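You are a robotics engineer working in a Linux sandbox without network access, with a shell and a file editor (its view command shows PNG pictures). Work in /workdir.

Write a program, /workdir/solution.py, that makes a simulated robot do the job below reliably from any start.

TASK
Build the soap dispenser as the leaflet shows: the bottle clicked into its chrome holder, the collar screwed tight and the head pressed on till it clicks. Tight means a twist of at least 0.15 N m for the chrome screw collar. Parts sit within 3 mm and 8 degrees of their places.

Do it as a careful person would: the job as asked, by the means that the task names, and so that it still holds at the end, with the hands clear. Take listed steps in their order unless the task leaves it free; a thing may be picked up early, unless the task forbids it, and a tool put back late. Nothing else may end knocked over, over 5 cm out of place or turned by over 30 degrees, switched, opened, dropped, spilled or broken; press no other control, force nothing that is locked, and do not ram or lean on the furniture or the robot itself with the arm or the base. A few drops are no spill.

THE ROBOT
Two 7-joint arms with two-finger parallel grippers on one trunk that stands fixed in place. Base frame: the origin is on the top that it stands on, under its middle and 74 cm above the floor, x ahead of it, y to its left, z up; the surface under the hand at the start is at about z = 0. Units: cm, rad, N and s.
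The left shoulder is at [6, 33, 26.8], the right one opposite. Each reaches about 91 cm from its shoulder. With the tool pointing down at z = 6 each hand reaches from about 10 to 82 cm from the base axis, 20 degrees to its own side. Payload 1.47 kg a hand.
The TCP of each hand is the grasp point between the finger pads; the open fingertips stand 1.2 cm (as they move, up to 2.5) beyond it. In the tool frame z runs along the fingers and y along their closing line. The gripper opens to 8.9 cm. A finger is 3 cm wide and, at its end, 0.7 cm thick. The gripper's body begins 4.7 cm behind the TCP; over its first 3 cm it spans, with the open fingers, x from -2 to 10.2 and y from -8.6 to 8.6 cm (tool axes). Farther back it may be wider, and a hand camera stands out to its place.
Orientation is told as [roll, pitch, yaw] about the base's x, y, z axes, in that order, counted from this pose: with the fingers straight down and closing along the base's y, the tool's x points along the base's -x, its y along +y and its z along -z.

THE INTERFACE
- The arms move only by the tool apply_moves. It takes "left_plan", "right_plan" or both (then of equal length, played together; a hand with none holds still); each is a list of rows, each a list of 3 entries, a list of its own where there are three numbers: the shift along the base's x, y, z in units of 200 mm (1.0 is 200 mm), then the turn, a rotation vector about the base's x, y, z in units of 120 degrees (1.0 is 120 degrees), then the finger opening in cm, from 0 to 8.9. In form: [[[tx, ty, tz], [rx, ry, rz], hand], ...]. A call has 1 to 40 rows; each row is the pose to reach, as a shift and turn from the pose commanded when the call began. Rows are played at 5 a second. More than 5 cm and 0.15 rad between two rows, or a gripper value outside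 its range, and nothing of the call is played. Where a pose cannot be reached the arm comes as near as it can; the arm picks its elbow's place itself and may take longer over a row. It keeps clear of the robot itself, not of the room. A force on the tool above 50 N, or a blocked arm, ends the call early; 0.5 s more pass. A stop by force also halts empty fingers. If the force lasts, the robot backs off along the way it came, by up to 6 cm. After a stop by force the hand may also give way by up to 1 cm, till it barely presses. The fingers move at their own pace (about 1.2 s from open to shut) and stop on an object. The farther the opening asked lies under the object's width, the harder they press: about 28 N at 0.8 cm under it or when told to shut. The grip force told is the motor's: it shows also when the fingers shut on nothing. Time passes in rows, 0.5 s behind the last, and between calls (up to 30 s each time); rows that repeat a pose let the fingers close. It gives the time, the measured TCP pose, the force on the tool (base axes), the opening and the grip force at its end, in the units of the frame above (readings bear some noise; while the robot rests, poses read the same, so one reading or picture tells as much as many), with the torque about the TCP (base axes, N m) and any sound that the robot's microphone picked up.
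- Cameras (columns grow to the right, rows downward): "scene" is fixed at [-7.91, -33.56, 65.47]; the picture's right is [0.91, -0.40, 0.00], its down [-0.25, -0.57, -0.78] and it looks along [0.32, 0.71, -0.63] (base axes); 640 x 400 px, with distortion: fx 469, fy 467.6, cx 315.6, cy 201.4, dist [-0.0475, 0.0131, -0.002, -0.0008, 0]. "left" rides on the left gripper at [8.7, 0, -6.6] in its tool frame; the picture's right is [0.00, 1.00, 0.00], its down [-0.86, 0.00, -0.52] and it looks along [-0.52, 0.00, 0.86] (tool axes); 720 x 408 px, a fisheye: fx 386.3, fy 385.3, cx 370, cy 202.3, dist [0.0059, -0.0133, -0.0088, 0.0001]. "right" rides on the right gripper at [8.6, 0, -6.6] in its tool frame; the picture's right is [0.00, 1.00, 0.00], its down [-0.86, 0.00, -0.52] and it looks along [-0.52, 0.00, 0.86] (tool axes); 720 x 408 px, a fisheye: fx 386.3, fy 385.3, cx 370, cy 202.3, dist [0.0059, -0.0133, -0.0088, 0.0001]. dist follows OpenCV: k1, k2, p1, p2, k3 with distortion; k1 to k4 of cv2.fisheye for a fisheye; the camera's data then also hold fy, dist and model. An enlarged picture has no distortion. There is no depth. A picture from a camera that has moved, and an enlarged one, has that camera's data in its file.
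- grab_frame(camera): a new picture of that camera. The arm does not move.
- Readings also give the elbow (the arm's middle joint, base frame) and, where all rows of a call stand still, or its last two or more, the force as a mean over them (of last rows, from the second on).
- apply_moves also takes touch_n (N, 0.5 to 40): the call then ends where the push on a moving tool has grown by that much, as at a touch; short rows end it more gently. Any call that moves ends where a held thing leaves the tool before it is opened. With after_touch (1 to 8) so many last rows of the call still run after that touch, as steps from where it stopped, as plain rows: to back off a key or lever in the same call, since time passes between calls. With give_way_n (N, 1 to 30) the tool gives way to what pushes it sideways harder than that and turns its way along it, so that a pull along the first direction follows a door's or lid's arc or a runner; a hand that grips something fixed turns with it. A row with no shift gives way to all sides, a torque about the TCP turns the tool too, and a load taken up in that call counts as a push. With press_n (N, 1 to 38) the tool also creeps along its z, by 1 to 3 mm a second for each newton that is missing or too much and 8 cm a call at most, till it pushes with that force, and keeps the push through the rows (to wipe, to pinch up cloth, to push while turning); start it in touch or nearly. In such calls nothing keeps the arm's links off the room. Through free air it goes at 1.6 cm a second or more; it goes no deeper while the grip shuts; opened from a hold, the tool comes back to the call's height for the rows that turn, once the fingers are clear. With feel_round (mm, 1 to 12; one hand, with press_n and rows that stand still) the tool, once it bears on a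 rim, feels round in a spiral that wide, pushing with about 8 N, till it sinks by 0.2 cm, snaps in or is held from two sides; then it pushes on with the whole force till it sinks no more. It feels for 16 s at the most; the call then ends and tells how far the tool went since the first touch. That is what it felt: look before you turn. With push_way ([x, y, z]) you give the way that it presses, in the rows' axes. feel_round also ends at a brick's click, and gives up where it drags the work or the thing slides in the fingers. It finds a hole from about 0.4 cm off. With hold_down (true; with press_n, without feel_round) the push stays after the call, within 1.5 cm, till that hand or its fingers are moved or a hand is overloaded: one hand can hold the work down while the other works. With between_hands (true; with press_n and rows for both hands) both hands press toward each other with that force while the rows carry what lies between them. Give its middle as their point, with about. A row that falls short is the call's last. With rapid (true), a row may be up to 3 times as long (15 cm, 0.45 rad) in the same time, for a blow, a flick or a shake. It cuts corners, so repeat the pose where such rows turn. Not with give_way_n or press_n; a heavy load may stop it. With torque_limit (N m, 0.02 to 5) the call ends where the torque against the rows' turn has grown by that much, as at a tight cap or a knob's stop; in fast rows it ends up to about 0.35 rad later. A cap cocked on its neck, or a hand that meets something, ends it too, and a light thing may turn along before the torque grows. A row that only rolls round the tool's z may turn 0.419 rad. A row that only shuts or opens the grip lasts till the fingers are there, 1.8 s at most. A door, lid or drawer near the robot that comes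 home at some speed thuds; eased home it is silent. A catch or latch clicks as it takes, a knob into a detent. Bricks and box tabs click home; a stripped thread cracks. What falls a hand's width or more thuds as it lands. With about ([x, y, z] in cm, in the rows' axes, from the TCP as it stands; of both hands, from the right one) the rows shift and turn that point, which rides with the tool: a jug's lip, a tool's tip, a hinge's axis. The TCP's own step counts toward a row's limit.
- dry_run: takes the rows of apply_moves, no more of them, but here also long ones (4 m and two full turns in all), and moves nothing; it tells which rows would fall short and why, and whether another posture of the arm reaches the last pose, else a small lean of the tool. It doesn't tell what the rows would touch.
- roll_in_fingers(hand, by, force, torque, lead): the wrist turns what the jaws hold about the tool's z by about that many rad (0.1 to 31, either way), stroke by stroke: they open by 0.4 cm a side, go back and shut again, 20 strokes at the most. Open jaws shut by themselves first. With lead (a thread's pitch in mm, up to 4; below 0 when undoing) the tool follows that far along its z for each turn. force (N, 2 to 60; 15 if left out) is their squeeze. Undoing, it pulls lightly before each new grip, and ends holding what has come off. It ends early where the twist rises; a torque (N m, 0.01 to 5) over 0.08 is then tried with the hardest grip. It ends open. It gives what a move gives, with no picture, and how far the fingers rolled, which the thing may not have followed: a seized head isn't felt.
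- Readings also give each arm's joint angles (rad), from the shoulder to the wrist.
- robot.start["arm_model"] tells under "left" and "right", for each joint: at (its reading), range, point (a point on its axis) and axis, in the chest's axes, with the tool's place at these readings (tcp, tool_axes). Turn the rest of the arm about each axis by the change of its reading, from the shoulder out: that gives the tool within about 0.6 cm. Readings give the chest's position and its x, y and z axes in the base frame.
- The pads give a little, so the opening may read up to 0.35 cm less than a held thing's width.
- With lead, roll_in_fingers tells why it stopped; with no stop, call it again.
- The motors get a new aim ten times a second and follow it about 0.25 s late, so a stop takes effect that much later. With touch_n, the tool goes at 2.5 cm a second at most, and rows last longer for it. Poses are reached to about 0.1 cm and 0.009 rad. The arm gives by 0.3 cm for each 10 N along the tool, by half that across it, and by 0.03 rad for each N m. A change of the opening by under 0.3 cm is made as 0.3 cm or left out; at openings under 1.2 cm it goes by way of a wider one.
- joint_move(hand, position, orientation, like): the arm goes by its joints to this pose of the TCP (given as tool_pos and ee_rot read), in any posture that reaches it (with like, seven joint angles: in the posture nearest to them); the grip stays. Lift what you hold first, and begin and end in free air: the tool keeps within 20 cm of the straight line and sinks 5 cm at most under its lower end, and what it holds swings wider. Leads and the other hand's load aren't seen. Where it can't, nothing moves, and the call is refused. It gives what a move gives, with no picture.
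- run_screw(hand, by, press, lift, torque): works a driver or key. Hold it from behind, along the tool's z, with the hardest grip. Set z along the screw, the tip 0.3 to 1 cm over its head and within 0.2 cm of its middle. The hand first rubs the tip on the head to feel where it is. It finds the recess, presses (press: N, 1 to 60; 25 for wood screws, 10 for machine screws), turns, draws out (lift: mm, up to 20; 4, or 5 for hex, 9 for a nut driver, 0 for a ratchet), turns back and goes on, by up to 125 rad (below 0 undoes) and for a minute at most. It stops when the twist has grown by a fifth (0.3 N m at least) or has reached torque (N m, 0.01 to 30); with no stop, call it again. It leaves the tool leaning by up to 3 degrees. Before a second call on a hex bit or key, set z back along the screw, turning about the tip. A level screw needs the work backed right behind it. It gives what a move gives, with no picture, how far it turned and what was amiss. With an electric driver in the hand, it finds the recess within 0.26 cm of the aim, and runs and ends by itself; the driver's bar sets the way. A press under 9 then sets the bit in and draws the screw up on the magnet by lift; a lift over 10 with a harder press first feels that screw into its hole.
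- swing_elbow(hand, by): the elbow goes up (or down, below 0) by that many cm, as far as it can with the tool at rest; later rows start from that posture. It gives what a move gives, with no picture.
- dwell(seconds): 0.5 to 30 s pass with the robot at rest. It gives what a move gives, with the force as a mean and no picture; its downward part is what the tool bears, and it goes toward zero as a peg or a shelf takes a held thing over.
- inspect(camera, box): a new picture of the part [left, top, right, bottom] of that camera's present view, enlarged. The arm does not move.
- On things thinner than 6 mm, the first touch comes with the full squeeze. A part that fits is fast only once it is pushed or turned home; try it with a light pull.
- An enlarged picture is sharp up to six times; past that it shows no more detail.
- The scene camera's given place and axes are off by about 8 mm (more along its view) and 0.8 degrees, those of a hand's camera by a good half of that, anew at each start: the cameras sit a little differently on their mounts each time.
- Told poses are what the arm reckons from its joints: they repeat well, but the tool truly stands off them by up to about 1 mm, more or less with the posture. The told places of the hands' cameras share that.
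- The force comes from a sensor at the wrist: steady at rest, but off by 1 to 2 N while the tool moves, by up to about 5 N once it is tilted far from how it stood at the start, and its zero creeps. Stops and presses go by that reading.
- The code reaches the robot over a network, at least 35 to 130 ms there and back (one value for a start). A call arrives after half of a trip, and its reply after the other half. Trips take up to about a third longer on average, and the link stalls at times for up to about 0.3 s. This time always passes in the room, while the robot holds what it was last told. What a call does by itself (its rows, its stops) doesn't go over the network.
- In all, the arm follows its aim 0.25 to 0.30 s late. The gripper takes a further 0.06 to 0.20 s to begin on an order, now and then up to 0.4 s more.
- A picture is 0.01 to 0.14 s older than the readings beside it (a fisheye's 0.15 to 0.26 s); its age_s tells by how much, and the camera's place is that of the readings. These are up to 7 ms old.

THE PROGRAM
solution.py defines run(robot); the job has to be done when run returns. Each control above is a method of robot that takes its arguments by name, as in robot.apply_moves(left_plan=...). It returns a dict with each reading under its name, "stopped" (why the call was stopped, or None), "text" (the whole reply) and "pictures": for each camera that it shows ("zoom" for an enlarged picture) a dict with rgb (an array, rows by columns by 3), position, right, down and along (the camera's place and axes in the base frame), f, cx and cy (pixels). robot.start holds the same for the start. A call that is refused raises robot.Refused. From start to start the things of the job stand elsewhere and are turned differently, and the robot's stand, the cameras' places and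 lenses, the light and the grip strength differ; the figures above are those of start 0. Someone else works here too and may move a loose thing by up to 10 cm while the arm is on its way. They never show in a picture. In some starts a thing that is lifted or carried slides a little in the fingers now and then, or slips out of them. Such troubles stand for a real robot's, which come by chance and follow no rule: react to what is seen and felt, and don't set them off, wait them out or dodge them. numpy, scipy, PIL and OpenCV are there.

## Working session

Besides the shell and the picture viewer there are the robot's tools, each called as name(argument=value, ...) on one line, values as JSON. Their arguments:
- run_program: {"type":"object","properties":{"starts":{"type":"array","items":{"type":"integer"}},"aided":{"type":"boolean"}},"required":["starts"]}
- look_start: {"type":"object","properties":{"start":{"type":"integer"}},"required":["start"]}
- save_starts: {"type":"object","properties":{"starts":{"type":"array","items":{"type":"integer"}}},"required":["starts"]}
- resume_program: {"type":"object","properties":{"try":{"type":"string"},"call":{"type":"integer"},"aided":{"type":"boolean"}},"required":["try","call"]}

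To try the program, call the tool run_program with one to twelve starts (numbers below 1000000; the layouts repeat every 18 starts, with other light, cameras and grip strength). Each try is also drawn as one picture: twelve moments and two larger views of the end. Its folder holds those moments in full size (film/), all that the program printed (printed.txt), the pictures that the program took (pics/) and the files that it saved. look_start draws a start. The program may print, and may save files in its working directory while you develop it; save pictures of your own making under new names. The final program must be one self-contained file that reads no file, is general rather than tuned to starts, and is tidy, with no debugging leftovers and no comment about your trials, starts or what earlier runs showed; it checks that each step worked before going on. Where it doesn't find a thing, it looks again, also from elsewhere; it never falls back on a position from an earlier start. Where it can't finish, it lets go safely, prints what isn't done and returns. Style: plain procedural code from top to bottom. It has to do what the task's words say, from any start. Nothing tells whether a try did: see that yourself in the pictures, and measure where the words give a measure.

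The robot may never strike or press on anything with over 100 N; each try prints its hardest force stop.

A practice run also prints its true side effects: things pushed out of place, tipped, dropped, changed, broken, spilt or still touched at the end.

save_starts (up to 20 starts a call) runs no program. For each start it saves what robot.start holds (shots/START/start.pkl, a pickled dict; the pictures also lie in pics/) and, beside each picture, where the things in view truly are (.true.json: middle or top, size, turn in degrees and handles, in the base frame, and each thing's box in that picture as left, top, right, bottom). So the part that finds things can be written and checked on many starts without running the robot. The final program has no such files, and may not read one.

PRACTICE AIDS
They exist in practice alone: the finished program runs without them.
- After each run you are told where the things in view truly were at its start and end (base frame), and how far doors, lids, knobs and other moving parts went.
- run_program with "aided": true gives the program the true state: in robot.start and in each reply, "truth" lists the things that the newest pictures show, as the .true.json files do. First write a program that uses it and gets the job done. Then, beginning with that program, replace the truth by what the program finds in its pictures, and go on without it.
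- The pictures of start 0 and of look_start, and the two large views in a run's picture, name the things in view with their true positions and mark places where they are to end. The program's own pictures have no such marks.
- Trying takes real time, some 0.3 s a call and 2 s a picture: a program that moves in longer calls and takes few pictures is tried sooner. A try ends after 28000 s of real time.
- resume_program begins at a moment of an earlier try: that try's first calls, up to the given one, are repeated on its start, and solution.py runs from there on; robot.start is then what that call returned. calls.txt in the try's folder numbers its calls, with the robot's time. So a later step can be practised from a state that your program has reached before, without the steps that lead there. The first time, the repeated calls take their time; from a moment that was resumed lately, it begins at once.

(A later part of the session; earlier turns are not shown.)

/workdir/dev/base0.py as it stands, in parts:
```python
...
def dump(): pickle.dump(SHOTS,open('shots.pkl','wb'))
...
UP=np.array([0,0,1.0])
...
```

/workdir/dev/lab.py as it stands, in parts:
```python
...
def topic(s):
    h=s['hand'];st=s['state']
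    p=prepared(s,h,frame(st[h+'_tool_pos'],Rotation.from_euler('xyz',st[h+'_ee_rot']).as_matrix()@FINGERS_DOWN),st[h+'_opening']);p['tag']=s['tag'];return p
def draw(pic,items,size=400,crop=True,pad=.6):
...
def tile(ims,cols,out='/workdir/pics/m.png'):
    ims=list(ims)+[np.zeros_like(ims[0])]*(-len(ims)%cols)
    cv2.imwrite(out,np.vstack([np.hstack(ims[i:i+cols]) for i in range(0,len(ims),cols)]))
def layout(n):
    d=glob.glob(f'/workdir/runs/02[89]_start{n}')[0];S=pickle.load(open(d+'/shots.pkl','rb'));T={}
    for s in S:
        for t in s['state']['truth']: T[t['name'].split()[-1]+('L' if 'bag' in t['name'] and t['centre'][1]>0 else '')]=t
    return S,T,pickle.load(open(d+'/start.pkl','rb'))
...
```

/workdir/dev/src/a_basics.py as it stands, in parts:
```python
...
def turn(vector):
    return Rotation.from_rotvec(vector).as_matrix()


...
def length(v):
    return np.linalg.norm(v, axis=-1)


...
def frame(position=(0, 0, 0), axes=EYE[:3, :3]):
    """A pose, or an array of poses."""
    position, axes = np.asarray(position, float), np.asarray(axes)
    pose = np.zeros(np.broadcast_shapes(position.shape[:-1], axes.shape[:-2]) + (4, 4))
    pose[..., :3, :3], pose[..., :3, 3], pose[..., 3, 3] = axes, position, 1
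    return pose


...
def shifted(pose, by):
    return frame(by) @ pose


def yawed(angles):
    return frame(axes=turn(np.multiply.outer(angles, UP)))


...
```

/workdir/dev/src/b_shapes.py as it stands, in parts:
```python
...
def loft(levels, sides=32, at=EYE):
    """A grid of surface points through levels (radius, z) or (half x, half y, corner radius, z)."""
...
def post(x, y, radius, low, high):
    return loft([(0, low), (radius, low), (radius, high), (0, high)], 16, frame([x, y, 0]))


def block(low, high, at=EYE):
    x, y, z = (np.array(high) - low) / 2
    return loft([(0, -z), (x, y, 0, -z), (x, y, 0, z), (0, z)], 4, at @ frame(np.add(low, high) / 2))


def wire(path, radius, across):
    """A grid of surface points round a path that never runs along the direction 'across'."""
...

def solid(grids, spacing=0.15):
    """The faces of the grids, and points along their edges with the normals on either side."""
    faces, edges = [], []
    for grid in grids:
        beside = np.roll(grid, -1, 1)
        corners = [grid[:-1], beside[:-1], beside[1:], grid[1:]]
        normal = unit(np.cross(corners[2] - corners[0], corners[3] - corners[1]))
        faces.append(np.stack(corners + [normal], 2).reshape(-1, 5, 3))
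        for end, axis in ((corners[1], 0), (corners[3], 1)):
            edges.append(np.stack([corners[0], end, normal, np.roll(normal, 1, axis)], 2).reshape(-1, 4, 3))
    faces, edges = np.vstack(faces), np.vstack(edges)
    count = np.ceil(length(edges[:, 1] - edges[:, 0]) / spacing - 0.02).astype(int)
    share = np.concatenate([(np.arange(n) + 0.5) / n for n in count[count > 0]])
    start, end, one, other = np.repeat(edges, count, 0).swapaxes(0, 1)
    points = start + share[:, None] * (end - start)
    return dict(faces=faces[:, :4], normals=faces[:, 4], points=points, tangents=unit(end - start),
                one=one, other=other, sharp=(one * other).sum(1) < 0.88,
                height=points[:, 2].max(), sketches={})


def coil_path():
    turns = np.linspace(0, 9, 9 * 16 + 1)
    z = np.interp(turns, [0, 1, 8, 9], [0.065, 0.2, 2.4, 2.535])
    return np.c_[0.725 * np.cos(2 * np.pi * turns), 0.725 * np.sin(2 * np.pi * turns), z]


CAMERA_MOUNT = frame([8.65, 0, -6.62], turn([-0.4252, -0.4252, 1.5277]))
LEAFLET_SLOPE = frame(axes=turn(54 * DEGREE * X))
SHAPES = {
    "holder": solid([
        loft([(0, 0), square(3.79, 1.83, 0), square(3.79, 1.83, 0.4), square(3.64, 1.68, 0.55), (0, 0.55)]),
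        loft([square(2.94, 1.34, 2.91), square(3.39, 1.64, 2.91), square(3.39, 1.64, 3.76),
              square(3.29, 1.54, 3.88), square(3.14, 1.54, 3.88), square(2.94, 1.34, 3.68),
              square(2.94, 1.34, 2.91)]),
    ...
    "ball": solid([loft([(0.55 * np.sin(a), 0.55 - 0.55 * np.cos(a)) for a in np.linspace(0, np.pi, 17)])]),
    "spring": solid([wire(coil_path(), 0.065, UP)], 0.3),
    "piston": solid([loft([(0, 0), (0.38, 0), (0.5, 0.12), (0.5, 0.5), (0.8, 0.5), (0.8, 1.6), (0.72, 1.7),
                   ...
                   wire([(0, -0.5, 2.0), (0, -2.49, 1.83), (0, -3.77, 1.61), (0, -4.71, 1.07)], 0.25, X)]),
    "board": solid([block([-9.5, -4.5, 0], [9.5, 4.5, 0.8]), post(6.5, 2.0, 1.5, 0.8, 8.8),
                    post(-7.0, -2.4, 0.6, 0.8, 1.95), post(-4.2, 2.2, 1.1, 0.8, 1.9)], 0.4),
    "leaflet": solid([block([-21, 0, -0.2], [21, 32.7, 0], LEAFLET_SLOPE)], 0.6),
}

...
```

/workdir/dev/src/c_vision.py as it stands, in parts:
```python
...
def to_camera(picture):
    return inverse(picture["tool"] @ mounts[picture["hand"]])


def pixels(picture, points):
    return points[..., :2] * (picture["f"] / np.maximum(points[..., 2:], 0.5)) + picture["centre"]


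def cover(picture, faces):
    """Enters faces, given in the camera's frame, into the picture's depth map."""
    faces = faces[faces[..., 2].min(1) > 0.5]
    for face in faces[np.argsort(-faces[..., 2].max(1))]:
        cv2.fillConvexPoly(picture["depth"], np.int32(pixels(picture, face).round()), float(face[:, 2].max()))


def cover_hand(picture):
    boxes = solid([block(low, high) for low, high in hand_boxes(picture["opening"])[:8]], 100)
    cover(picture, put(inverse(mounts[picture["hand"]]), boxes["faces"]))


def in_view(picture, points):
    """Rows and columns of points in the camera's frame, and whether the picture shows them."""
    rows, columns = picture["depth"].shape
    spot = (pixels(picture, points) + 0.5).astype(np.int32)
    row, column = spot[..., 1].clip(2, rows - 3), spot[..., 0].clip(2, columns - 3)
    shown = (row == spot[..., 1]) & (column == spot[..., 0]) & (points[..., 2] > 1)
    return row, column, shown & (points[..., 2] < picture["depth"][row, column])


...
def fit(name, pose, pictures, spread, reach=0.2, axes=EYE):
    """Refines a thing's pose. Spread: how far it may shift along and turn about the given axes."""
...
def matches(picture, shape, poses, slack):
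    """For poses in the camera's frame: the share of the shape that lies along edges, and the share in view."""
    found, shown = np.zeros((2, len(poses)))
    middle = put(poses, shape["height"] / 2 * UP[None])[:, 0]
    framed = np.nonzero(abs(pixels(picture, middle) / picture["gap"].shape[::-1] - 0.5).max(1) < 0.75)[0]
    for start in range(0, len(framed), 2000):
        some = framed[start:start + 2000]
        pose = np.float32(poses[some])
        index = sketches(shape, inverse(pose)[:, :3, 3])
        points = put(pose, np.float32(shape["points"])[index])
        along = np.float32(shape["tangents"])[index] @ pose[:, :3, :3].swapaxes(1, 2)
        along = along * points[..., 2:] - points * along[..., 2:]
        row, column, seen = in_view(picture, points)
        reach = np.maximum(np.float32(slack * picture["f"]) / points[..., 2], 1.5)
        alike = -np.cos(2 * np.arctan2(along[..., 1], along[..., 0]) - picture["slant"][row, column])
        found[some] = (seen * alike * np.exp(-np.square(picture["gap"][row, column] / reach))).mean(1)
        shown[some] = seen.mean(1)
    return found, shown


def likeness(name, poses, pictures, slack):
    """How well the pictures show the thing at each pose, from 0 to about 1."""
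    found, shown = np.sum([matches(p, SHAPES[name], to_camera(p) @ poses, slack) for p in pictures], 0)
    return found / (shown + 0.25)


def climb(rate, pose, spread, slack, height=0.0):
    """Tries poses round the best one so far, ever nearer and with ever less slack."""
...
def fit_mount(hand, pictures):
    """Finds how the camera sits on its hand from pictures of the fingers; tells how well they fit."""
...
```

```bash
cd /workdir; python - <<'E'
s=open('dev/src/b_shapes.py').read()
s=s.replace(s[s.index('def coil_path'):s.index('CAMERA_MOUNT')],'')
s=s.replace('''solid([wire(coil_path(), 0.065, UP)], 0.3)''','''solid([loft([(0.66, 0.05), (0.78, 0.05), (0.78, 2.55), (0.66, 2.55), (0.66, 0.05)])])''')
s=s.replace(s[s.index('    "board": solid'):s.index('    "leaflet": solid')],'''    "board": solid([block([-9.5, -4.5, 0], [9.5, 4.5, 0.78]),
                    loft([(1.5, 0.8), (1.5, 8.8), (1.2, 8.8), (1.2, 0.8), (1.5, 0.8)], 16, frame([6.4, 1.8, 0])),
                    post(-7.0, -2.4, 0.6, 0.7, 1.95), post(-4.2, 2.2, 1.1, 0.7, 2.0),
                    post(-1.0, -2.4, 0.55, 0.7, 1.4), post(1.2, 2.6, 0.4, 0.7, 1.3)], 0.4),
''')
open('dev/src/b_shapes.py','w').write(s)
E
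cat > dev/src/d_search.py <<'E'
# ---------------------------------------------------------------- finding things

# thing -> the tilts, in degrees, at which it may come to rest; the usual one first
RESTS = {"leaflet": (0,), "board": (0,), "holder": (0,), "bottle": (90, 0), "chamber": (83, 68, 97, 180),
         "collar": (0, 90, 150), "seal": (0, 180), "head": (0, 180, 75, -75), "spring": (0, 90),
         "piston": (94,), "ball": (0,)}
ROUND = ("seal", "chamber", "ball", "spring", "piston", "collar")
ON_BOARD = {"ball": frame([-7.0, -2.4, 1.9]), "piston": frame([-4.2, 2.2, 0.8])}


def middle_of(name, pose):
    return put(pose, SHAPES[name]["height"] / 2 * UP[None])[..., 0, :]


def resting(name, degrees):
    """The thing's pose at that tilt on the table, with its middle over the origin."""
    pose = frame(axes=turn(degrees * DEGREE * Y))
    x, y, _ = middle_of(name, pose)
    return shifted(pose, [-x, -y, -put(pose, SHAPES[name]["points"])[:, 2].min()])


def guesses(name, degrees, pictures, around, radius):
    """The likeliest poses of the thing at one tilt, from a search over places and turns."""
    rest = resting(name, degrees)
    size = length(put(rest, SHAPES[name]["points"])[:, :2]).max()
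    step = 0.25 + 0.06 * size
    spots = np.mgrid[-2:70:step, -75:75:step, 0:1].reshape(3, -1).T
    spots = spots[length(spots[:, :2] - around[:2]) < radius]
    busy = np.zeros(len(spots), bool)
    for picture in pictures:
        points = put(to_camera(picture), spots)
        row, column, shown = in_view(picture, points + [0, 0, 0], 4)
        busy |= shown & (picture["gap"][row, column] * points[:, 2] < min(size, 3) * picture["f"])
    turns = np.arange(0, np.pi if name == "holder" else 2 * np.pi, 1.6 * step / size)
    if name in ROUND and degrees % 180 == 0:
        turns = turns[:1]
    if name == "leaflet":
        turns = turns[np.sin(turns) < -0.8]
    if not busy.any():
        return []
    scores = np.array([likeness(name, shifted(turned, spots[busy]), pictures, step) for turned in yawed(turns) @ rest])
    poses, scores = shifted(yawed(turns[scores.argmax(0)]) @ rest, spots[busy]), scores.max(0)
    found = []
    while len(found) < 6 and scores.max() > 0.1:
        found.append(poses[scores.argmax()])
        scores[length(poses[:, :3, 3] - found[-1][:3, 3]) < 1 + size / 4] = 0
    return [polished(name, pose, pictures, step, step / size) for pose in found]


def polished(name, pose, pictures, shift, angle):
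    """A rough pose made exact, and its score. It stays on the table unless the pictures say otherwise."""
    def rate(tries, slack):
        return likeness(name, tries, pictures, slack)

    spreads = [np.array([shift, shift, 0, 0, 0, angle])]
    if name in PARTS:
        spreads.append(np.array([shift, shift, 0.6, 0.1, 0.1, angle]))
    results = []
    for spread, doubt in zip(spreads, (0, 0.04)):
        pose = fit(name, climb(rate, pose, spread, 1.2 * shift, SHAPES[name]["height"] / 2), pictures, spread)
        results.append((rate(pose[None], 0.08)[0] - doubt, pose))
    return max(results, key=lambda result: result[0])


PARTS = ("bottle", "seal", "chamber", "ball", "spring", "piston", "collar", "head")
E
python - <<'E'
s=open('/workdir/dev/src/c_vision.py').read()
s=s.replace('def in_view(picture, points):','def in_view(picture, points, sunk=0.0):').replace('picture["depth"][row, column])\n','picture["depth"][row, column] + sunk)\n')
open('/workdir/dev/src/c_vision.py','w').write(s)
E
cat >> dev/lab.py <<'E'
def load(n,cal='true'):
    S,T,st=layout(n)
    for t in st['truth']:
        if 'leaflet' in t['name']: T['leaflet']=t
    P=[topic(s) for s in S if s['tag']=='survey']
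    if cal=='true': mounts.update(pickle.load(open('/workdir/dev/mounts.pkl','rb'))[n])
    else:
        for h in SIDE:
            Q=[s for s in S if s['hand']==h and s['tag']!='wide'];fit_mount(h,[topic(s) for s in [Q[1]]+Q[-2:]])
    for p in P: cover_hand(p)
    return P,T,st
def err(nm,pose,T):
    if nm not in T: return pose[:2,3].round(1)
    sh=SHAPES[nm]['points'];c=put(pose,((sh.max(0)+sh.min(0))/2)[None])[0]
    return round(float(length(c-T[nm]['centre'])),2)
E
cat > /tmp/s1.py <<'E'
exec(open('/workdir/dev/lab.py').read())
for n in map(int,sys.argv[1:]):
    P,T,st=load(n)
    for nm in list(RESTS)[:9]:
        t=time.time()
        G=sorted(guesses(nm,RESTS[nm][0],P,np.zeros(3),999),key=lambda g:-g[0])
        print(n,nm,round(time.time()-t,1),' '.join(f'{s:.2f}:{err(nm,p,T)}' for s,p in G[:4]))
        if nm in('leaflet','board','holder','collar','head','chamber','seal'):
            for p in P: cover(p,put(to_camera(p)@G[0][1],SHAPES[nm]['faces']))
E
export OMP_NUM_THREADS=1 OPENBLAS_NUM_THREADS=1; (python /tmp/s1.py 16 12 > /tmp/o1 & python /tmp/s1.py 1 7 > /tmp/o2; wait; cat /tmp/o1 /tmp/o2)
```

```text
16 leaflet 0.9 0.51:0.29 0.40:11.06 0.33:10.11 0.28:11.33
16 board 11.4 0.52:0.07 0.24:4.2 0.21:75.98 0.20:39.42
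16 holder 10.6 0.48:[25.  6.] 0.22:[  8.4 -33. ] 0.19:[ 8.3 33.2] 0.19:[1.5 1.1]
16 bottle 19.8 0.39:71.79 0.36:68.77 0.35:72.69 0.34:71.92
16 chamber 21.0 0.53:0.06 0.44:72.31 0.30:45.19 0.25:54.62
16 collar 2.0 0.56:0.06 0.32:48.23 0.29:30.27 0.27:40.56
16 seal 1.8 0.75:0.07 0.45:30.02 0.45:30.79 0.41:29.25
16 head 22.6 0.48:3.25 0.43:7.96 0.35:45.06 0.35:23.11
16 spring 1.8 0.43:60.27 0.36:0.07 0.35:61.13 0.34:61.04
12 leaflet 0.9 0.49:0.16 0.41:10.94 0.29:22.97 0.29:20.72
12 board 11.3 0.48:0.16 0.26:49.58 0.22:100.2 0.21:32.52
12 holder 10.2 0.49:[20. -9.] 0.22:[-0.4  1.2] 0.20:[  8.2 -33.2] 0.16:[ 1.6 -1.4]
12 bottle 18.8 0.31:67.13 0.29:59.39 0.24:0.46 0.21:55.72
12 chamber 20.0 0.48:0.08 0.48:39.82 0.42:37.1 0.38:33.34
12 collar 1.8 0.44:0.2 0.31:63.1 0.24:23.05 0.24:51.33
12 seal 1.7 0.70:0.06 0.45:19.47 0.39:70.16 0.35:19.47
12 head 22.5 0.55:0.07 0.37:58.71 0.36:55.01 0.28:27.78
12 spring 1.8 0.49:0.57 0.45:23.41 0.36:11.86 0.34:19.35
1 leaflet 0.8 0.53:0.48 0.43:10.78 0.19:21.5 0.18:64.28
1 board 10.9 0.51:0.09 0.24:44.77 0.20:46.58 0.19:40.66
1 holder 10.3 0.48:[30. 21.] 0.19:[29.4 21.9] 0.17:[52.7  3.5] 0.17:[64.7  8.8]
1 bottle 18.4 0.30:29.43 0.27:24.98 0.24:39.61 0.22:55.09
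1 chamber 19.8 0.37:32.22 0.34:36.29 0.33:37.02 0.29:65.85
1 collar 1.9 0.50:0.04 0.34:30.89 0.31:9.27 0.27:18.16
1 seal 1.8 0.75:0.06 0.41:8.48 0.40:9.99 0.39:26.56
1 head 21.4 0.57:0.06 0.42:34.4 0.42:43.43 0.37:11.96
1 spring 1.8 0.45:8.84 0.42:16.82 0.40:16.54 0.32:11.43
7 leaflet 0.9 0.47:0.32 0.45:20.54 0.32:11.02 0.29:21.09
7 board 12.5 0.51:0.17 0.25:78.83 0.23:39.71 0.22:42.4
7 holder 10.9 0.53:[20. 11.] 0.20:[ -0.4 -57.7] 0.17:[-0.1  0.9] 0.17:[ 1.  -1.4]
7 bottle 19.3 0.31:39.24 0.29:0.17 0.26:2.59 0.26:68.0
7 chamber 20.5 0.56:0.05 0.37:47.72 0.33:79.59 0.32:47.88
7 collar 2.0 0.53:0.1 0.42:28.26 0.34:38.76 0.32:23.69
7 seal 1.8 0.70:0.1 0.49:23.03 0.37:31.2 0.35:23.95
7 head 22.6 0.48:0.16 0.38:40.79 0.34:9.36 0.30:13.92
7 spring 1.8 0.53:0.26 0.44:11.84 0.37:18.08 0.31:25.73
```

```bash
cd /workdir; grep -rhoE "'heard': [^}]*" runs/*/printed.txt | cut -c1-160 | sort | uniq -c | sort -rn | head -12; grep -rhoE "'stopped': [^,]*" runs/*/printed.txt | cut -c1-200 | sort | uniq -c | sort -rn | head; cat dev/e9.py dev/e10.py dev/e11.py | head -80; cat > /tmp/v.py <<'E'
exec(open('/workdir/dev/lab.py').read())
for n in range(18):
    S,T,st=layout(n)
    ys=[T[k]['centre'][1] for k in T if k in PARTS+('board',)]
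    print(n,min(ys),max(ys),[T.get(k,{}).get('centre') for k in('bag','bagL')],T['chamber']['centre'][2],T['chamber']['tilt'],T['spring']['centre'][2],T['spring']['tilt'],T['bottle']['centre'][2],T['bottle']['tilt'],[k for k in('seal','collar','head') if T[k]['tilt'] or T[k]['foot_top_z'][0]])
print({k:v for k,v in st['pictures']['left'].items() if k!='rgb'})
E
python /tmp/v.py
```

```text
      6 'heard': 'snap'
      6 'heard': 'pop'
      1 'heard': 'snap', 'fingers rolled': 3.002, 'strokes': 2
      1 'heard': 'pop', 'fingers rolled': 1.78, 'strokes': 2
      6 'stopped': 'stopped in row 6 (right hand): TOUCH'
      3 'stopped': 'the twist at the wrist rose to the torque asked for'
      2 'stopped': 'stopped in row 9 (right hand): TOUCH'
      2 'stopped': 'stopped in row 8 (right hand): TOUCH'
      2 'stopped': 'stopped in row 5 (right hand): TOUCH'
      2 'stopped': 'stopped in row 18 (right hand): TOUCH'
      2 'stopped': 'stopped in row 15 (right hand): TOUCH'
      2 'stopped': 'stopped in row 13 (right hand): TOUCH'
      2 'stopped': 'stopped in row 1 (right hand): the held thing left the tool; the commanded pose is now the measured one'
      2 'stopped': 'it has come off its thread and is still held'
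def run(robot):
    begin(robot); h='right'; keep(robot.dwell(seconds=0.5)); GRIP[h]=3.7
    if 'arm_model' not in S: S['arm_model']=AM
    move(h,grip=5.4,tag='open'); tell('collar')
    az0=np.arctan2(14,24)+np.pi
    p=H+UP*(11+tipz(4.5)+0.8); move(h,p,tilted(az0+np.pi/2,0)); settle(h,p)
    def roll(a,n,dz=0,**kw):
        rows=[[[0,0,dz*(i+1)/n/20],[0,0,a*(i+1)/n/np.radians(120)],GRIP[h]] for i in range(n)]
        r=keep(robot.apply_moves(right_plan=rows,**kw)); show(h,'roll',r); print('    ',S['right_ee_rot'],S['right_joint angles']); return r
    for i in range(6):
        move(h,grip=3.7,tag='grip')
        r=roll(-np.pi,16,press_n=4,give_way_n=1,torque_limit=0.1); tell('collar')
        if r['stopped']: break
        move(h,grip=5.4,tag='open')
        roll(np.pi,10)
    for i in range(8):
        roll(-0.02,1); tell('collar')
        if abs(S['right_moment'][2])>0.3: break
    tell('bottle')
    move(h,grip=5.4,tag='open'); tell('collar');tell('bottle')
def run(robot):
    begin(robot); h='right'; keep(robot.dwell(seconds=0.5))
    if 'arm_model' not in S: S['arm_model']=AM
    go('left',[30,45,30],tilted(np.radians(200),0))
    def limit(R,a,b):
        a=np.array(a,float);b=np.array(b,float)
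        t=dry(h,a,R)
        if 'every row' not in t: return 'start bad',t[36:140]
        for i in range(6):
            m=(a+b)/2; u=dry(h,m,R)
            if 'every row' in u: a=m
            else: b=m;t=u
        return a.round(1),round(np.linalg.norm(a[:2]-[6,-33]),1),t[44:140]
    t0=time.time()
    for az,t in ((180,0),(180,10),(180,20),(180,30),(180,45),(25,-15),(25,-30),(25,-45),(-25,-30),(-25,-45),(90,0),(-90,0),(135,25),(-135,25)):
        R=tilted(np.radians(az),-np.radians(t)*(1 if 0 else 1))
        R=tilted(np.radians(az),np.radians(t))
        try: go(h,[32,-33,24],R); move(h,grip=3)
        except robot.Refused as e: print(az,t,e); continue
        print(az,t,R[:,2].round(2),R[:,0].round(2),S['right_joint angles'][6],limit(R,[30,-33,4],[6,-33,4]),limit(R,[30,-33,18],[6,-33,18])[1])
    print(time.time()-t0)
def run(robot):
    begin(robot)
    def shot(h,box,tag): store(h,robot.inspect(camera=h,box=box),'zoom',tag,box=box)
    side={'left':1,'right':-1}
    def park(h): go(h,[26,45*side[h],45],tilted(np.pi+0.55*side[h],0))
    todo=['left','right','left']
    done=set()
    for h in todo:
        if h in done: continue
        try: park(h); done.add(h)
        except robot.Refused as e: print('park',h,e)
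    for h in side:
        s=side[h]
        for k,(x,y) in enumerate(((27,46),(33,26),(27,7))):
            best=[]
            for yaw in (90,180,270,0):
                p,R=viewpose(h,[x,y*s,0],52,np.radians(yaw),0.0)
                if abs((p-25*R[:,2])[1])>50: continue
                q=solve(h,p,R,12)
                if q is not None: best.append((q[2]**2+.3*q[4]**2+.1*q[6]**2+q[1]**2*.3,yaw,p,R))
            for c,yaw,p,R in sorted(best,key=lambda b:b[0]):
                try: go(h,p,R); break
                except robot.Refused as e: print(h,k,yaw,e)
            shot(h,[166,0,574,408],'survey')
            if k!=1: shot(h,[0,0,720,408],'wide')
        for o in (4.5,1.8):
            move(h,grip=o); shot(h,[250,168,490,408],'fingers')
        move(h,grip=8.9); park(h)
    pickle.dump(robot.start,open('start.pkl','wb'))
    dump()
0 -3.6 46.6 [[38.4, -31.8, 6.3], None] 1.0 83 1.3 0 2.9 90 []
1 4.4 37.9 [[48.4, -31.8, 6.3], None] 2.6 64 0.8 90 2.9 90 []
2 -11.2 56.6 [[38.4, -31.8, 6.3], None] 1.0 83 2.1 0 2.9 90 []
3 -42.8 18.6 [None, [38.5, 34.1, 6.3]] 0.9 83 1.3 0 2.9 90 []
4 -48.7 1.9 [None, [43.5, 29.1, 6.3]] 1.0 83 1.3 0 2.9 90 []
5 -23.0 32.1 [[38.4, -41.8, 6.3], [38.5, 64.1, 6.3]] 1.3 78 1.3 0 2.9 90 []
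6 -46.1 10.8 [[38.4, -61.8, 6.3], [38.5, 44.1, 6.3]] 1.0 83 1.3 0 2.9 90 []
7 -11.4 30.8 [[38.4, -41.8, 6.3], [38.5, 64.1, 6.3]] 1.0 83 1.3 0 2.9 90 []
8 -10.3 52.1 [[48.4, -31.8, 6.3], None] 1.0 83 1.3 0 2.9 90 []
9 3.3 56.7 [[43.4, -26.8, 6.3], None] 1.0 83 2.1 0 2.9 90 []
10 -49.2 12.5 [None, [48.5, 34.1, 6.3]] 1.0 83 1.3 0 2.9 90 []
11 -30.4 10.5 [[38.4, -61.8, 6.3], [38.5, 44.1, 6.3]] 0.9 83 1.3 0 2.9 90 []
12 -32.1 18.1 [[38.4, -61.8, 6.3], [38.5, 44.1, 6.3]] 1.0 83 1.8 0 2.9 90 []
13 -53.8 12.3 [None, [48.5, 34.1, 6.3]] 1.0 83 1.3 0 2.9 90 []
14 -21.5 36.3 [[43.4, -46.8, 6.3], [43.5, 59.1, 6.3]] 1.8 83 1.3 0 2.9 90 []
15 -42.4 -6.0 [None, [48.5, 34.1, 6.3]] 1.0 83 1.3 0 2.9 90 []
16 -28.9 31.0 [[43.4, -46.8, 6.3], [43.5, 59.1, 6.3]] 1.0 83 1.3 0 2.9 90 []
17 -7.3 32.8 [[48.4, -41.8, 6.3], None] 1.0 83 1.3 0 2.9 90 []
{'position': array([39.03, 43.16, 34.04]), 'right': array([ 0.002,  1.   , -0.   ]), 'down': array([ 0.856, -0.001,  0.516]), 'along': array([ 0.516, -0.001, -0.856]), 'f': 386.3, 'cx': 370.0, 'cy': 202.3, 'fy': 385.3, 'dist': array([ 0.006, -0.013, -0.009,  0.   ]), 'model': 'fisheye', 'age_s': 0.167}
```

```bash
cd /workdir; cat > /tmp/s2.py <<'E'
exec(open('/workdir/dev/lab.py').read())
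out={}
for n in map(int,sys.argv[1:]):
    P,T,st=load(n)
    y=T['bag']['centre'][1]+52.8 if 'bag' in T else T['bagL']['centre'][1]-53.1
    G=sorted(guesses('holder',0,P,np.array([25,y,0]),12),key=lambda g:-g[0]);p=G[0][1]
    print(n,round(G[0][0],2),p[:2,3].round(1),round(np.degrees(np.arctan2(p[1,0],p[0,0])),1),'to base',round(length(abs(p[:2,3])-[6,33]),1),'far',max(round(length(np.array(T[k]['centre'][:2])-p[:2,3])) for k in PARTS))
    pickle.dump(p,open(f'/workdir/dev/holder{n}.pkl','wb'))
E
export OMP_NUM_THREADS=1 OPENBLAS_NUM_THREADS=1; (python /tmp/s2.py 0 1 2 3 4 5 6 7 8 > /tmp/o1 & python /tmp/s2.py 9 10 11 12 13 14 15 16 17 > /tmp/o2; wait; cat /tmp/o1 /tmp/o2); python -c "
import pickle,os
H={n:pickle.load(open(f'/workdir/dev/holder{n}.pkl','rb')) for n in range(18)};pickle.dump(H,open('/workdir/dev/holders.pkl','wb'))
for n in range(18): os.remove(f'/workdir/dev/holder{n}.pkl')"
cat > /tmp/v.py <<'E'
exec(open('/workdir/dev/lab.py').read())
sh=solid([post(0,0,5.2,0,9.5),block([-4,-3,9.5],[9.3,3,12]),post(4,0,1.7,12,60),post(6,33,6.3,0,1),post(6,33,4.6,1,15),post(6,-33,6.3,0,1),post(6,-33,4.6,1,15)],.4)
ims=[]
for n in (7,11):
    S,T,st=layout(n);mounts.update(pickle.load(open('/workdir/dev/mounts.pkl','rb'))[n])
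    for i in (3,10,11): ims.append(draw(topic(S[i]),[(sh,EYE)],640,crop=False))
tile(ims,3)
E
python /tmp/v.py
```

```text
0 0.5 [20. 21.] 89.6 to base 18.4 far 29
1 0.49 [30. 21.] 89.4 to base 26.8 far 19
2 0.51 [19.9 21. ] 89.9 to base 18.4 far 36
3 0.45 [ 20.1 -19. ] 91.8 to base 19.9 far 39
4 0.51 [ 25.  -23.9] 90.0 to base 21.0 far 28
5 0.56 [20.  10.9] 89.9 to base 26.1 far 36
6 0.48 [20.1 -9. ] 90.3 to base 27.8 far 38
7 0.51 [20.  10.9] 90.4 to base 26.1 far 23
8 0.51 [30. 21.] 89.2 to base 26.8 far 35
9 0.52 [25.1 25.9] 90.2 to base 20.3 far 33
10 0.5 [ 30. -19.] 90.5 to base 27.8 far 33
11 0.5 [19.9 -8.9] 89.6 to base 27.8 far 21
12 0.55 [20. -9.] 90.5 to base 27.8 far 29
13 0.51 [ 30. -19.] 90.1 to base 27.8 far 36
14 0.52 [25.  6.] 90.0 to base 33.0 far 31
15 0.5 [ 30.1 -19. ] 89.5 to base 27.8 far 31
16 0.48 [25.  6.] 89.9 to base 33.0 far 37
17 0.5 [29.9 11.1] 89.5 to base 32.5 far 24
```

View /workdir/pics/m.png

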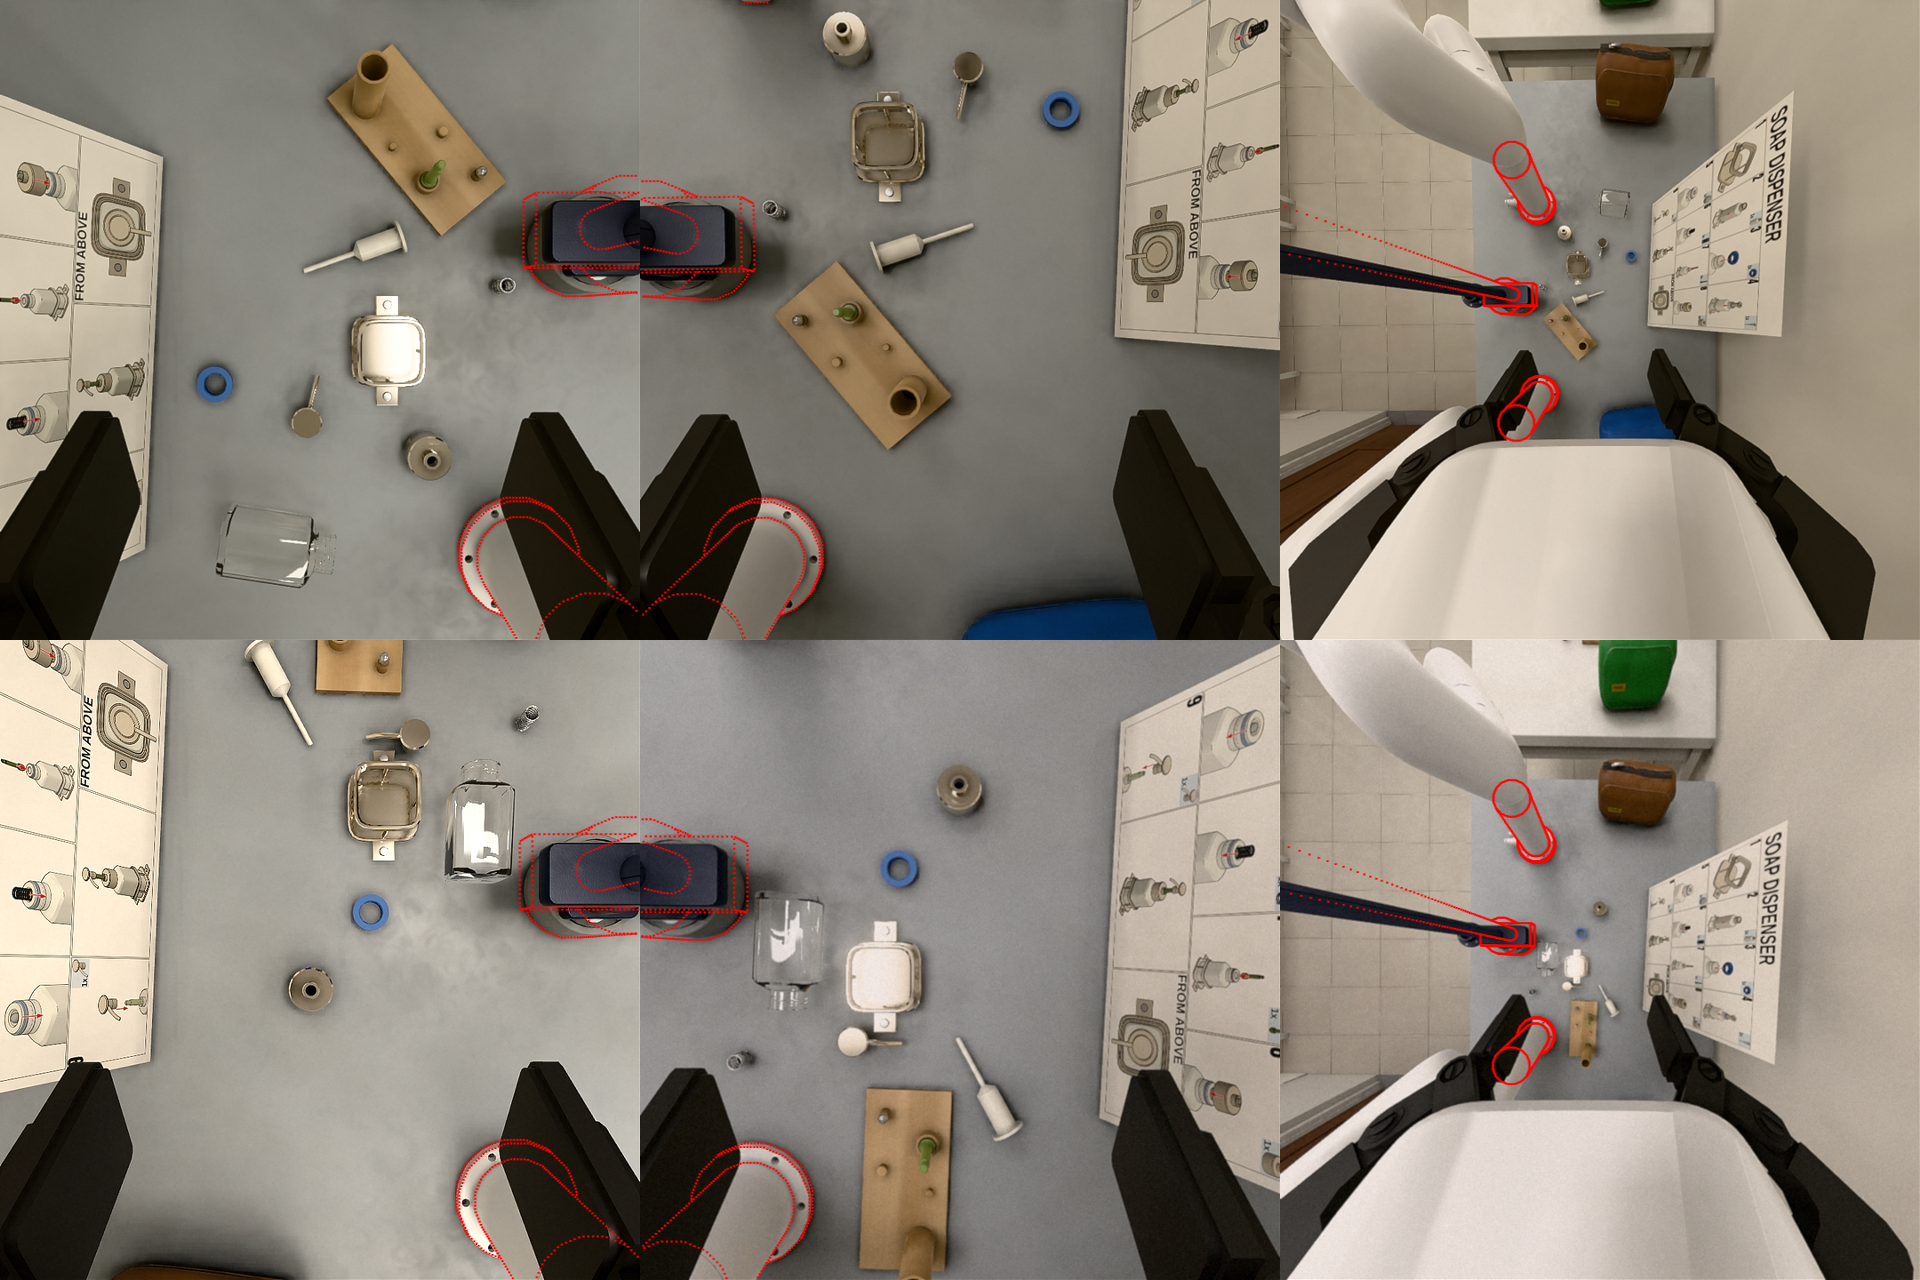

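```bash
cd /workdir; python - <<'E'
s=open('dev/src/b_shapes.py').read()
s=s.replace('''def solid(grids, spacing=0.15):
    """The faces of the grids, and points along their edges with the normals on either side."""
''','''def thinned(points, spacing):
    return points[np.unique((points / spacing).round(), axis=0, return_index=True)[1]]


def skin(faces, spacing):
    points = []
    for a, b, c, d in faces:
        across, along = (2 + int(1.5 * length(side) / spacing) for side in (b - a, d - a))
        points.extend(np.linspace(np.linspace(a, b, across), np.linspace(d, c, across), along))
    return thinned(np.vstack(points), spacing)


def solid(grids, spacing=0.15):
    """The faces of the grids, points on them, and points along their edges with the normals on either side."""
''')
s=s.replace("height=points[:, 2].max(), sketches={})","height=points[:, 2].max(), skin=skin(faces, 2 * spacing), sketches={})")
s=s.replace("post(1.2, 2.6, 0.4, 0.7, 1.3)], 0.4)","post(1.2, 2.6, 0.4, 0.7, 1.3)], 0.25)")
s=s.replace('''LEAFLET_SLOPE)], 0.6),
''','''LEAFLET_SLOPE)], 0.8),
    "stand": solid([post(0, 0, 5.2, 0, 9.5), block([-8, -2.7, 9.5], [8, 2.7, 12]), post(0, 0, 1.8, 12, 75)], 0.5),
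''')
open('dev/src/b_shapes.py','w').write(s)
s=open('dev/src/c_vision.py').read()
s=s.replace('''def cover_hand''','''def cover_balls(picture, balls):
    """Enters balls (x, y, z, radius) into the picture's depth map."""
    points = put(to_camera(picture), balls[:, :3])
    layer = picture["depth"].copy()
    for point, radius in zip(points, balls[:, 3]):
        if point[2] > 2 * radius:
            spot = np.int32(pixels(picture, point)).tolist()
            cv2.circle(layer, spot, int(picture["f"] * radius * length(point) / point[2] ** 2), point[2] - radius, -1)
    picture["depth"] = np.minimum(layer, picture["depth"])


def cover_hand''')
s=s.replace('''        found[some] = (seen * alike''','''        alike *= np.where(picture["depth"][row, column] < points[..., 2] + 12, np.float32(0.7), 1)
        found[some] = (seen * alike''')
open('dev/src/c_vision.py','w').write(s)
E
cat > dev/src/d_search.py <<'E'
# ---------------------------------------------------------------- finding things

PARTS = ("bottle", "seal", "chamber", "ball", "spring", "piston", "collar", "head")
ROUND = ("seal", "chamber", "ball", "spring", "piston", "collar")
ON_BOARD = {"ball": frame([-7.0, -2.4, 1.9]), "piston": frame([-4.2, 2.2, 0.8])}

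# thing -> the tilts, in degrees, at which it may come to rest; the plainest things first
RESTS = {"leaflet": (0,), "holder": (0,), "board": (0,), "seal": (0, 180), "collar": (0, 90, 150),
         "chamber": (83, 66, 180), "head": (0, 180, 75, -75), "bottle": (90, 0), "piston": (94,),
         "spring": (0, 90), "ball": (0,)}


def middle_of(name, pose):
    return put(pose, SHAPES[name]["height"] / 2 * UP[None])[..., 0, :]


def resting(name, degrees):
    """The thing's pose at that tilt on the table, with its middle over the origin."""
    pose = frame(axes=turn(degrees * DEGREE * Y))
    points = put(pose, SHAPES[name]["points"])
    return shifted(pose, -points.min(0) - np.ptp(points, axis=0) * [0.5, 0.5, 0])


def polished(name, pose, pictures, shift, angle):
    """A rough pose made exact, after its score. Height and tilt stay unless the pictures say otherwise."""
    def rate(tries, slack):
        return likeness(name, tries, pictures, slack)

    spreads = [np.array([shift, shift, 0, 0, 0, angle])]
    if name in PARTS:
        spreads.append(np.array([shift, shift, 0.6, 0.1, 0.1, angle]))
    results = []
    for spread, doubt in zip(spreads, (0, 0.04)):
        pose = fit(name, climb(rate, pose, spread, 1.2 * shift, SHAPES[name]["height"] / 2), pictures, spread)
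        results.append((rate(pose[None], 0.08)[0] - doubt, pose))
    return max(results, key=lambda result: result[0])


def guesses(name, degrees, pictures, around, radius):
    """Scores and poses of the thing at one tilt, from a search over places and turns."""
    rest = resting(name, degrees)
    size = length(put(rest, SHAPES[name]["points"])[:, :2]).max()
    step = 0.25 + 0.07 * size
    spots = np.mgrid[-4:70:step, -75:75:step, 0:1].reshape(3, -1).T
    spots = spots[length(spots[:, :2] - around[:2]) < radius]
    busy = np.full(len(spots), name == "leaflet")
    for picture in pictures:
        points = put(to_camera(picture), spots + 1.5 * UP)
        row, column, shown = in_view(picture, points)
        busy |= shown & (picture["gap"][row, column] * points[:, 2] < min(size, 3) * picture["f"])
    turns = np.arange(0, np.pi if name == "holder" else 2 * np.pi, 1.7 * step / size)
    if name in ROUND and degrees % 180 == 0:
        turns = turns[:1]
    if name == "leaflet":
        turns = turns[np.sin(turns) < -0.8]
    if not busy.any():
        return []
    scores = np.array([likeness(name, shifted(turned, spots[busy]), pictures, step) for turned in yawed(turns) @ rest])
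    poses, scores = shifted(yawed(turns[scores.argmax(0)]) @ rest, spots[busy]), scores.max(0)
    found = []
    while len(found) < 6 and scores.max() > 0.1:
        found.append(polished(name, poses[scores.argmax()], pictures, step, step / size))
        scores[length(spots[busy] - spots[busy][scores.argmax()]) < 0.7 + size / 5] = 0
    return found


def cover_thing(pictures, name):
    for picture in pictures:
        cover(picture, put(to_camera(picture) @ places[name], SHAPES[name]["faces"]))


def find_bags(pictures):
    """Balls that enclose the large, strongly coloured things other than the board."""
    spots = np.mgrid[-9:70:2, -85:85:2, 0:1].reshape(3, -1).T * 1.0
    votes = np.zeros(len(spots))
    for picture in pictures:
        shade = np.log(cv2.blur(np.float32(picture["rgb"]), (5, 5)) + 10)
        coloured = np.uint8(np.ptp(shade - np.median(shade[picture["gap"] > 20], axis=0), axis=2) > 0.55)
        for operation, width in ((cv2.MORPH_OPEN, 15), (cv2.MORPH_CLOSE, 61), (cv2.MORPH_OPEN, 61)):
            coloured = cv2.morphologyEx(coloured, operation, np.ones((width, width), np.uint8))
        row, column, shown = in_view(picture, put(to_camera(picture), spots + 7 * UP))
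        shown &= np.isinf(picture["depth"][row, column])
        votes += shown * (coloured[row, column] - 0.45)
    return np.array([(x, y, z, 2.8) for x, y, _ in spots[votes > 0] for z in (2, 6.5, 11)]).reshape(-1, 4)


E
cat > /tmp/s1.py <<'E'
exec(open('/workdir/dev/lab.py').read())
H=pickle.load(open('/workdir/dev/holders.pkl','rb'))
for n in map(int,sys.argv[1:]):
    P,T,st=load(n)
    places.clear();places['stand']=EYE;cover_thing(P,'stand')
    for p in P: cover_balls(p,np.array([(6,y,z,6.8 if z<15 else 10) for y in(-33,33) for z in range(0,30,3)]))
    places['holder']=H[n];cover_thing(P,'holder')
    out=[]
    for nm in RESTS:
        if nm in('holder','piston','ball'): continue
        t=time.time();G=[]
        for d in RESTS[nm][:2 if nm in('chamber','spring') else 1]: G+=guesses(nm,d,P,H[n][:3,3],46)
        G.sort(key=lambda g:-g[0])
        good=[g for g in G if err(nm,g[1],T)<.8];bad=[g for g in G if err(nm,g[1],T)>=.8]
        out.append(f"{nm[:4]} "+(f"{good[0][0]:.2f}({err(nm,good[0][1],T)})" if good else 'NONE')+(f"/{bad[0][0]:.2f}({err(nm,bad[0][1],T):.0f})" if bad else '')+('' if good and good[0] is G[0] else '!!'))
        places[nm]=G[0][1];cover_thing(P,nm)
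        if nm=='board':
            for k in ON_BOARD: places[k]=places[nm]@ON_BOARD[k];cover_thing(P,k)
            bags=find_bags(P)
            for p in P: cover_balls(p,bags)
    print(n,' '.join(out),flush=True)
    ims=[]
    for p in P:
        im=draw(p,[(SHAPES[k],places[k]) for k in places],720,crop=False);im[np.isfinite(p['depth']),1]//=2;ims.append(cv2.resize(im,(500,500)))
    tile(ims,3,f'/workdir/pics/s{n}.png')
E
export OMP_NUM_THREADS=1 OPENBLAS_NUM_THREADS=1; time (python /tmp/s1.py 0 1 2 3 4 5 6 7 8 > /tmp/o1 & python /tmp/s1.py 9 10 11 12 13 14 15 16 17 > /tmp/o2; wait; cat /tmp/o1 /tmp/o2)
```

```text
Traceback (most recent call last):
Traceback (most recent call last):
  File "/tmp/s1.py", line 1, in <module>
    exec(open('/workdir/dev/lab.py').read())
    ~~~~^^^^^^^^^^^^^^^^^^^^^^^^^^^^^^^^^^^^
  File "<string>", line 2, in <module>
  File "/workdir/dev/src/b_shapes.py", line 71, in <module>
    "holder": solid([
              ~~~~~^^
  File "/workdir/dev/src/b_shapes.py", line 65, in solid
    height=points[:, 2].max(), skin=skin(faces, 2 * spacing), sketches={})
                                    ~~~~^^^^^^^^^^^^^^^^^^^^
  File "/workdir/dev/src/b_shapes.py", line 42, in skin
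    for a, b, c, d in faces:
        ^^^^^^^^^^
ValueError: too many values to unpack (expected 4)
  File "/tmp/s1.py", line 1, in <module>
    exec(open('/workdir/dev/lab.py').read())
    ~~~~^^^^^^^^^^^^^^^^^^^^^^^^^^^^^^^^^^^^
  File "<string>", line 2, in <module>
  File "/workdir/dev/src/b_shapes.py", line 71, in <module>
    "holder": solid([
              ~~~~~^^
        loft([(0, 0), square(3.79, 1.83, 0), square(3.79, 1.83, 0.4), square(3.64, 1.68, 0.55), (0, 0.55)]),
        ^^^^^^^^^^^^^^^^^^^^^^^^^^^^^^^^^^^^^^^^^^^^^^^^^^^^^^^^^^^^^^^^^^^^^^^^^^^^^^^^^^^^^^^^^^^^^^^^^^^^
    ...<5 lines>...
        post(3.19, 0, 0.19, 0.2, 3.6), post(-3.19, 0, 0.19, 0.2, 3.6),
        ^^^^^^^^^^^^^^^^^^^^^^^^^^^^^^^^^^^^^^^^^^^^^^^^^^^^^^^^^^^^^^
        post(0, 3.19, 0.19, 0.2, 3.6), post(0, -3.19, 0.19, 0.2, 3.6)], 0.25),
        ^^^^^^^^^^^^^^^^^^^^^^^^^^^^^^^^^^^^^^^^^^^^^^^^^^^^^^^^^^^^^^^^^^^^^
  File "/workdir/dev/src/b_shapes.py", line 65, in solid
    height=points[:, 2].max(), skin=skin(faces, 2 * spacing), sketches={})
                                    ~~~~^^^^^^^^^^^^^^^^^^^^
  File "/workdir/dev/src/b_shapes.py", line 42, in skin
    for a, b, c, d in faces:
        ^^^^^^^^^^
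ValueError: too many values to unpack (expected 4)

real	0m0.603s
user	0m0.727s
sys	0m0.156s
```

```bash
cd /workdir; python - <<'E'
s=open('dev/src/b_shapes.py').read()
s=s.replace("for a, b, c, d in faces:","for a, b, c, d, _ in faces:")
s=s.replace("post(0, 0, 1.8, 12, 75)], 0.5),","""post(0, 0, 1.8, 12, 75),
                    post(6, 33, 6.7, 0, 1.3), post(6, 33, 5, 1, 22),
                    post(6, -33, 6.7, 0, 1.3), post(6, -33, 5, 1, 22)], 0.5),""")
open('dev/src/b_shapes.py','w').write(s)
E
sed -i 's/(6,y,z,6.8 if z<15 else 10) for y in(-33,33) for z in range(0,30,3)/(6,y,27,10) for y in(-33,33)/' /tmp/s1.py
export OMP_NUM_THREADS=1 OPENBLAS_NUM_THREADS=1; time (python /tmp/s1.py 0 1 2 3 4 5 6 7 8 > /tmp/o1 2>&1 & python /tmp/s1.py 9 10 11 12 13 14 15 16 17 > /tmp/o2 2>&1; wait; tail -n 12 /tmp/o1 /tmp/o2)
```

```text
Still running in the background as job /tmp/bash_jobs.1000/ff7d3b1b3d57 (pid 3998).
```

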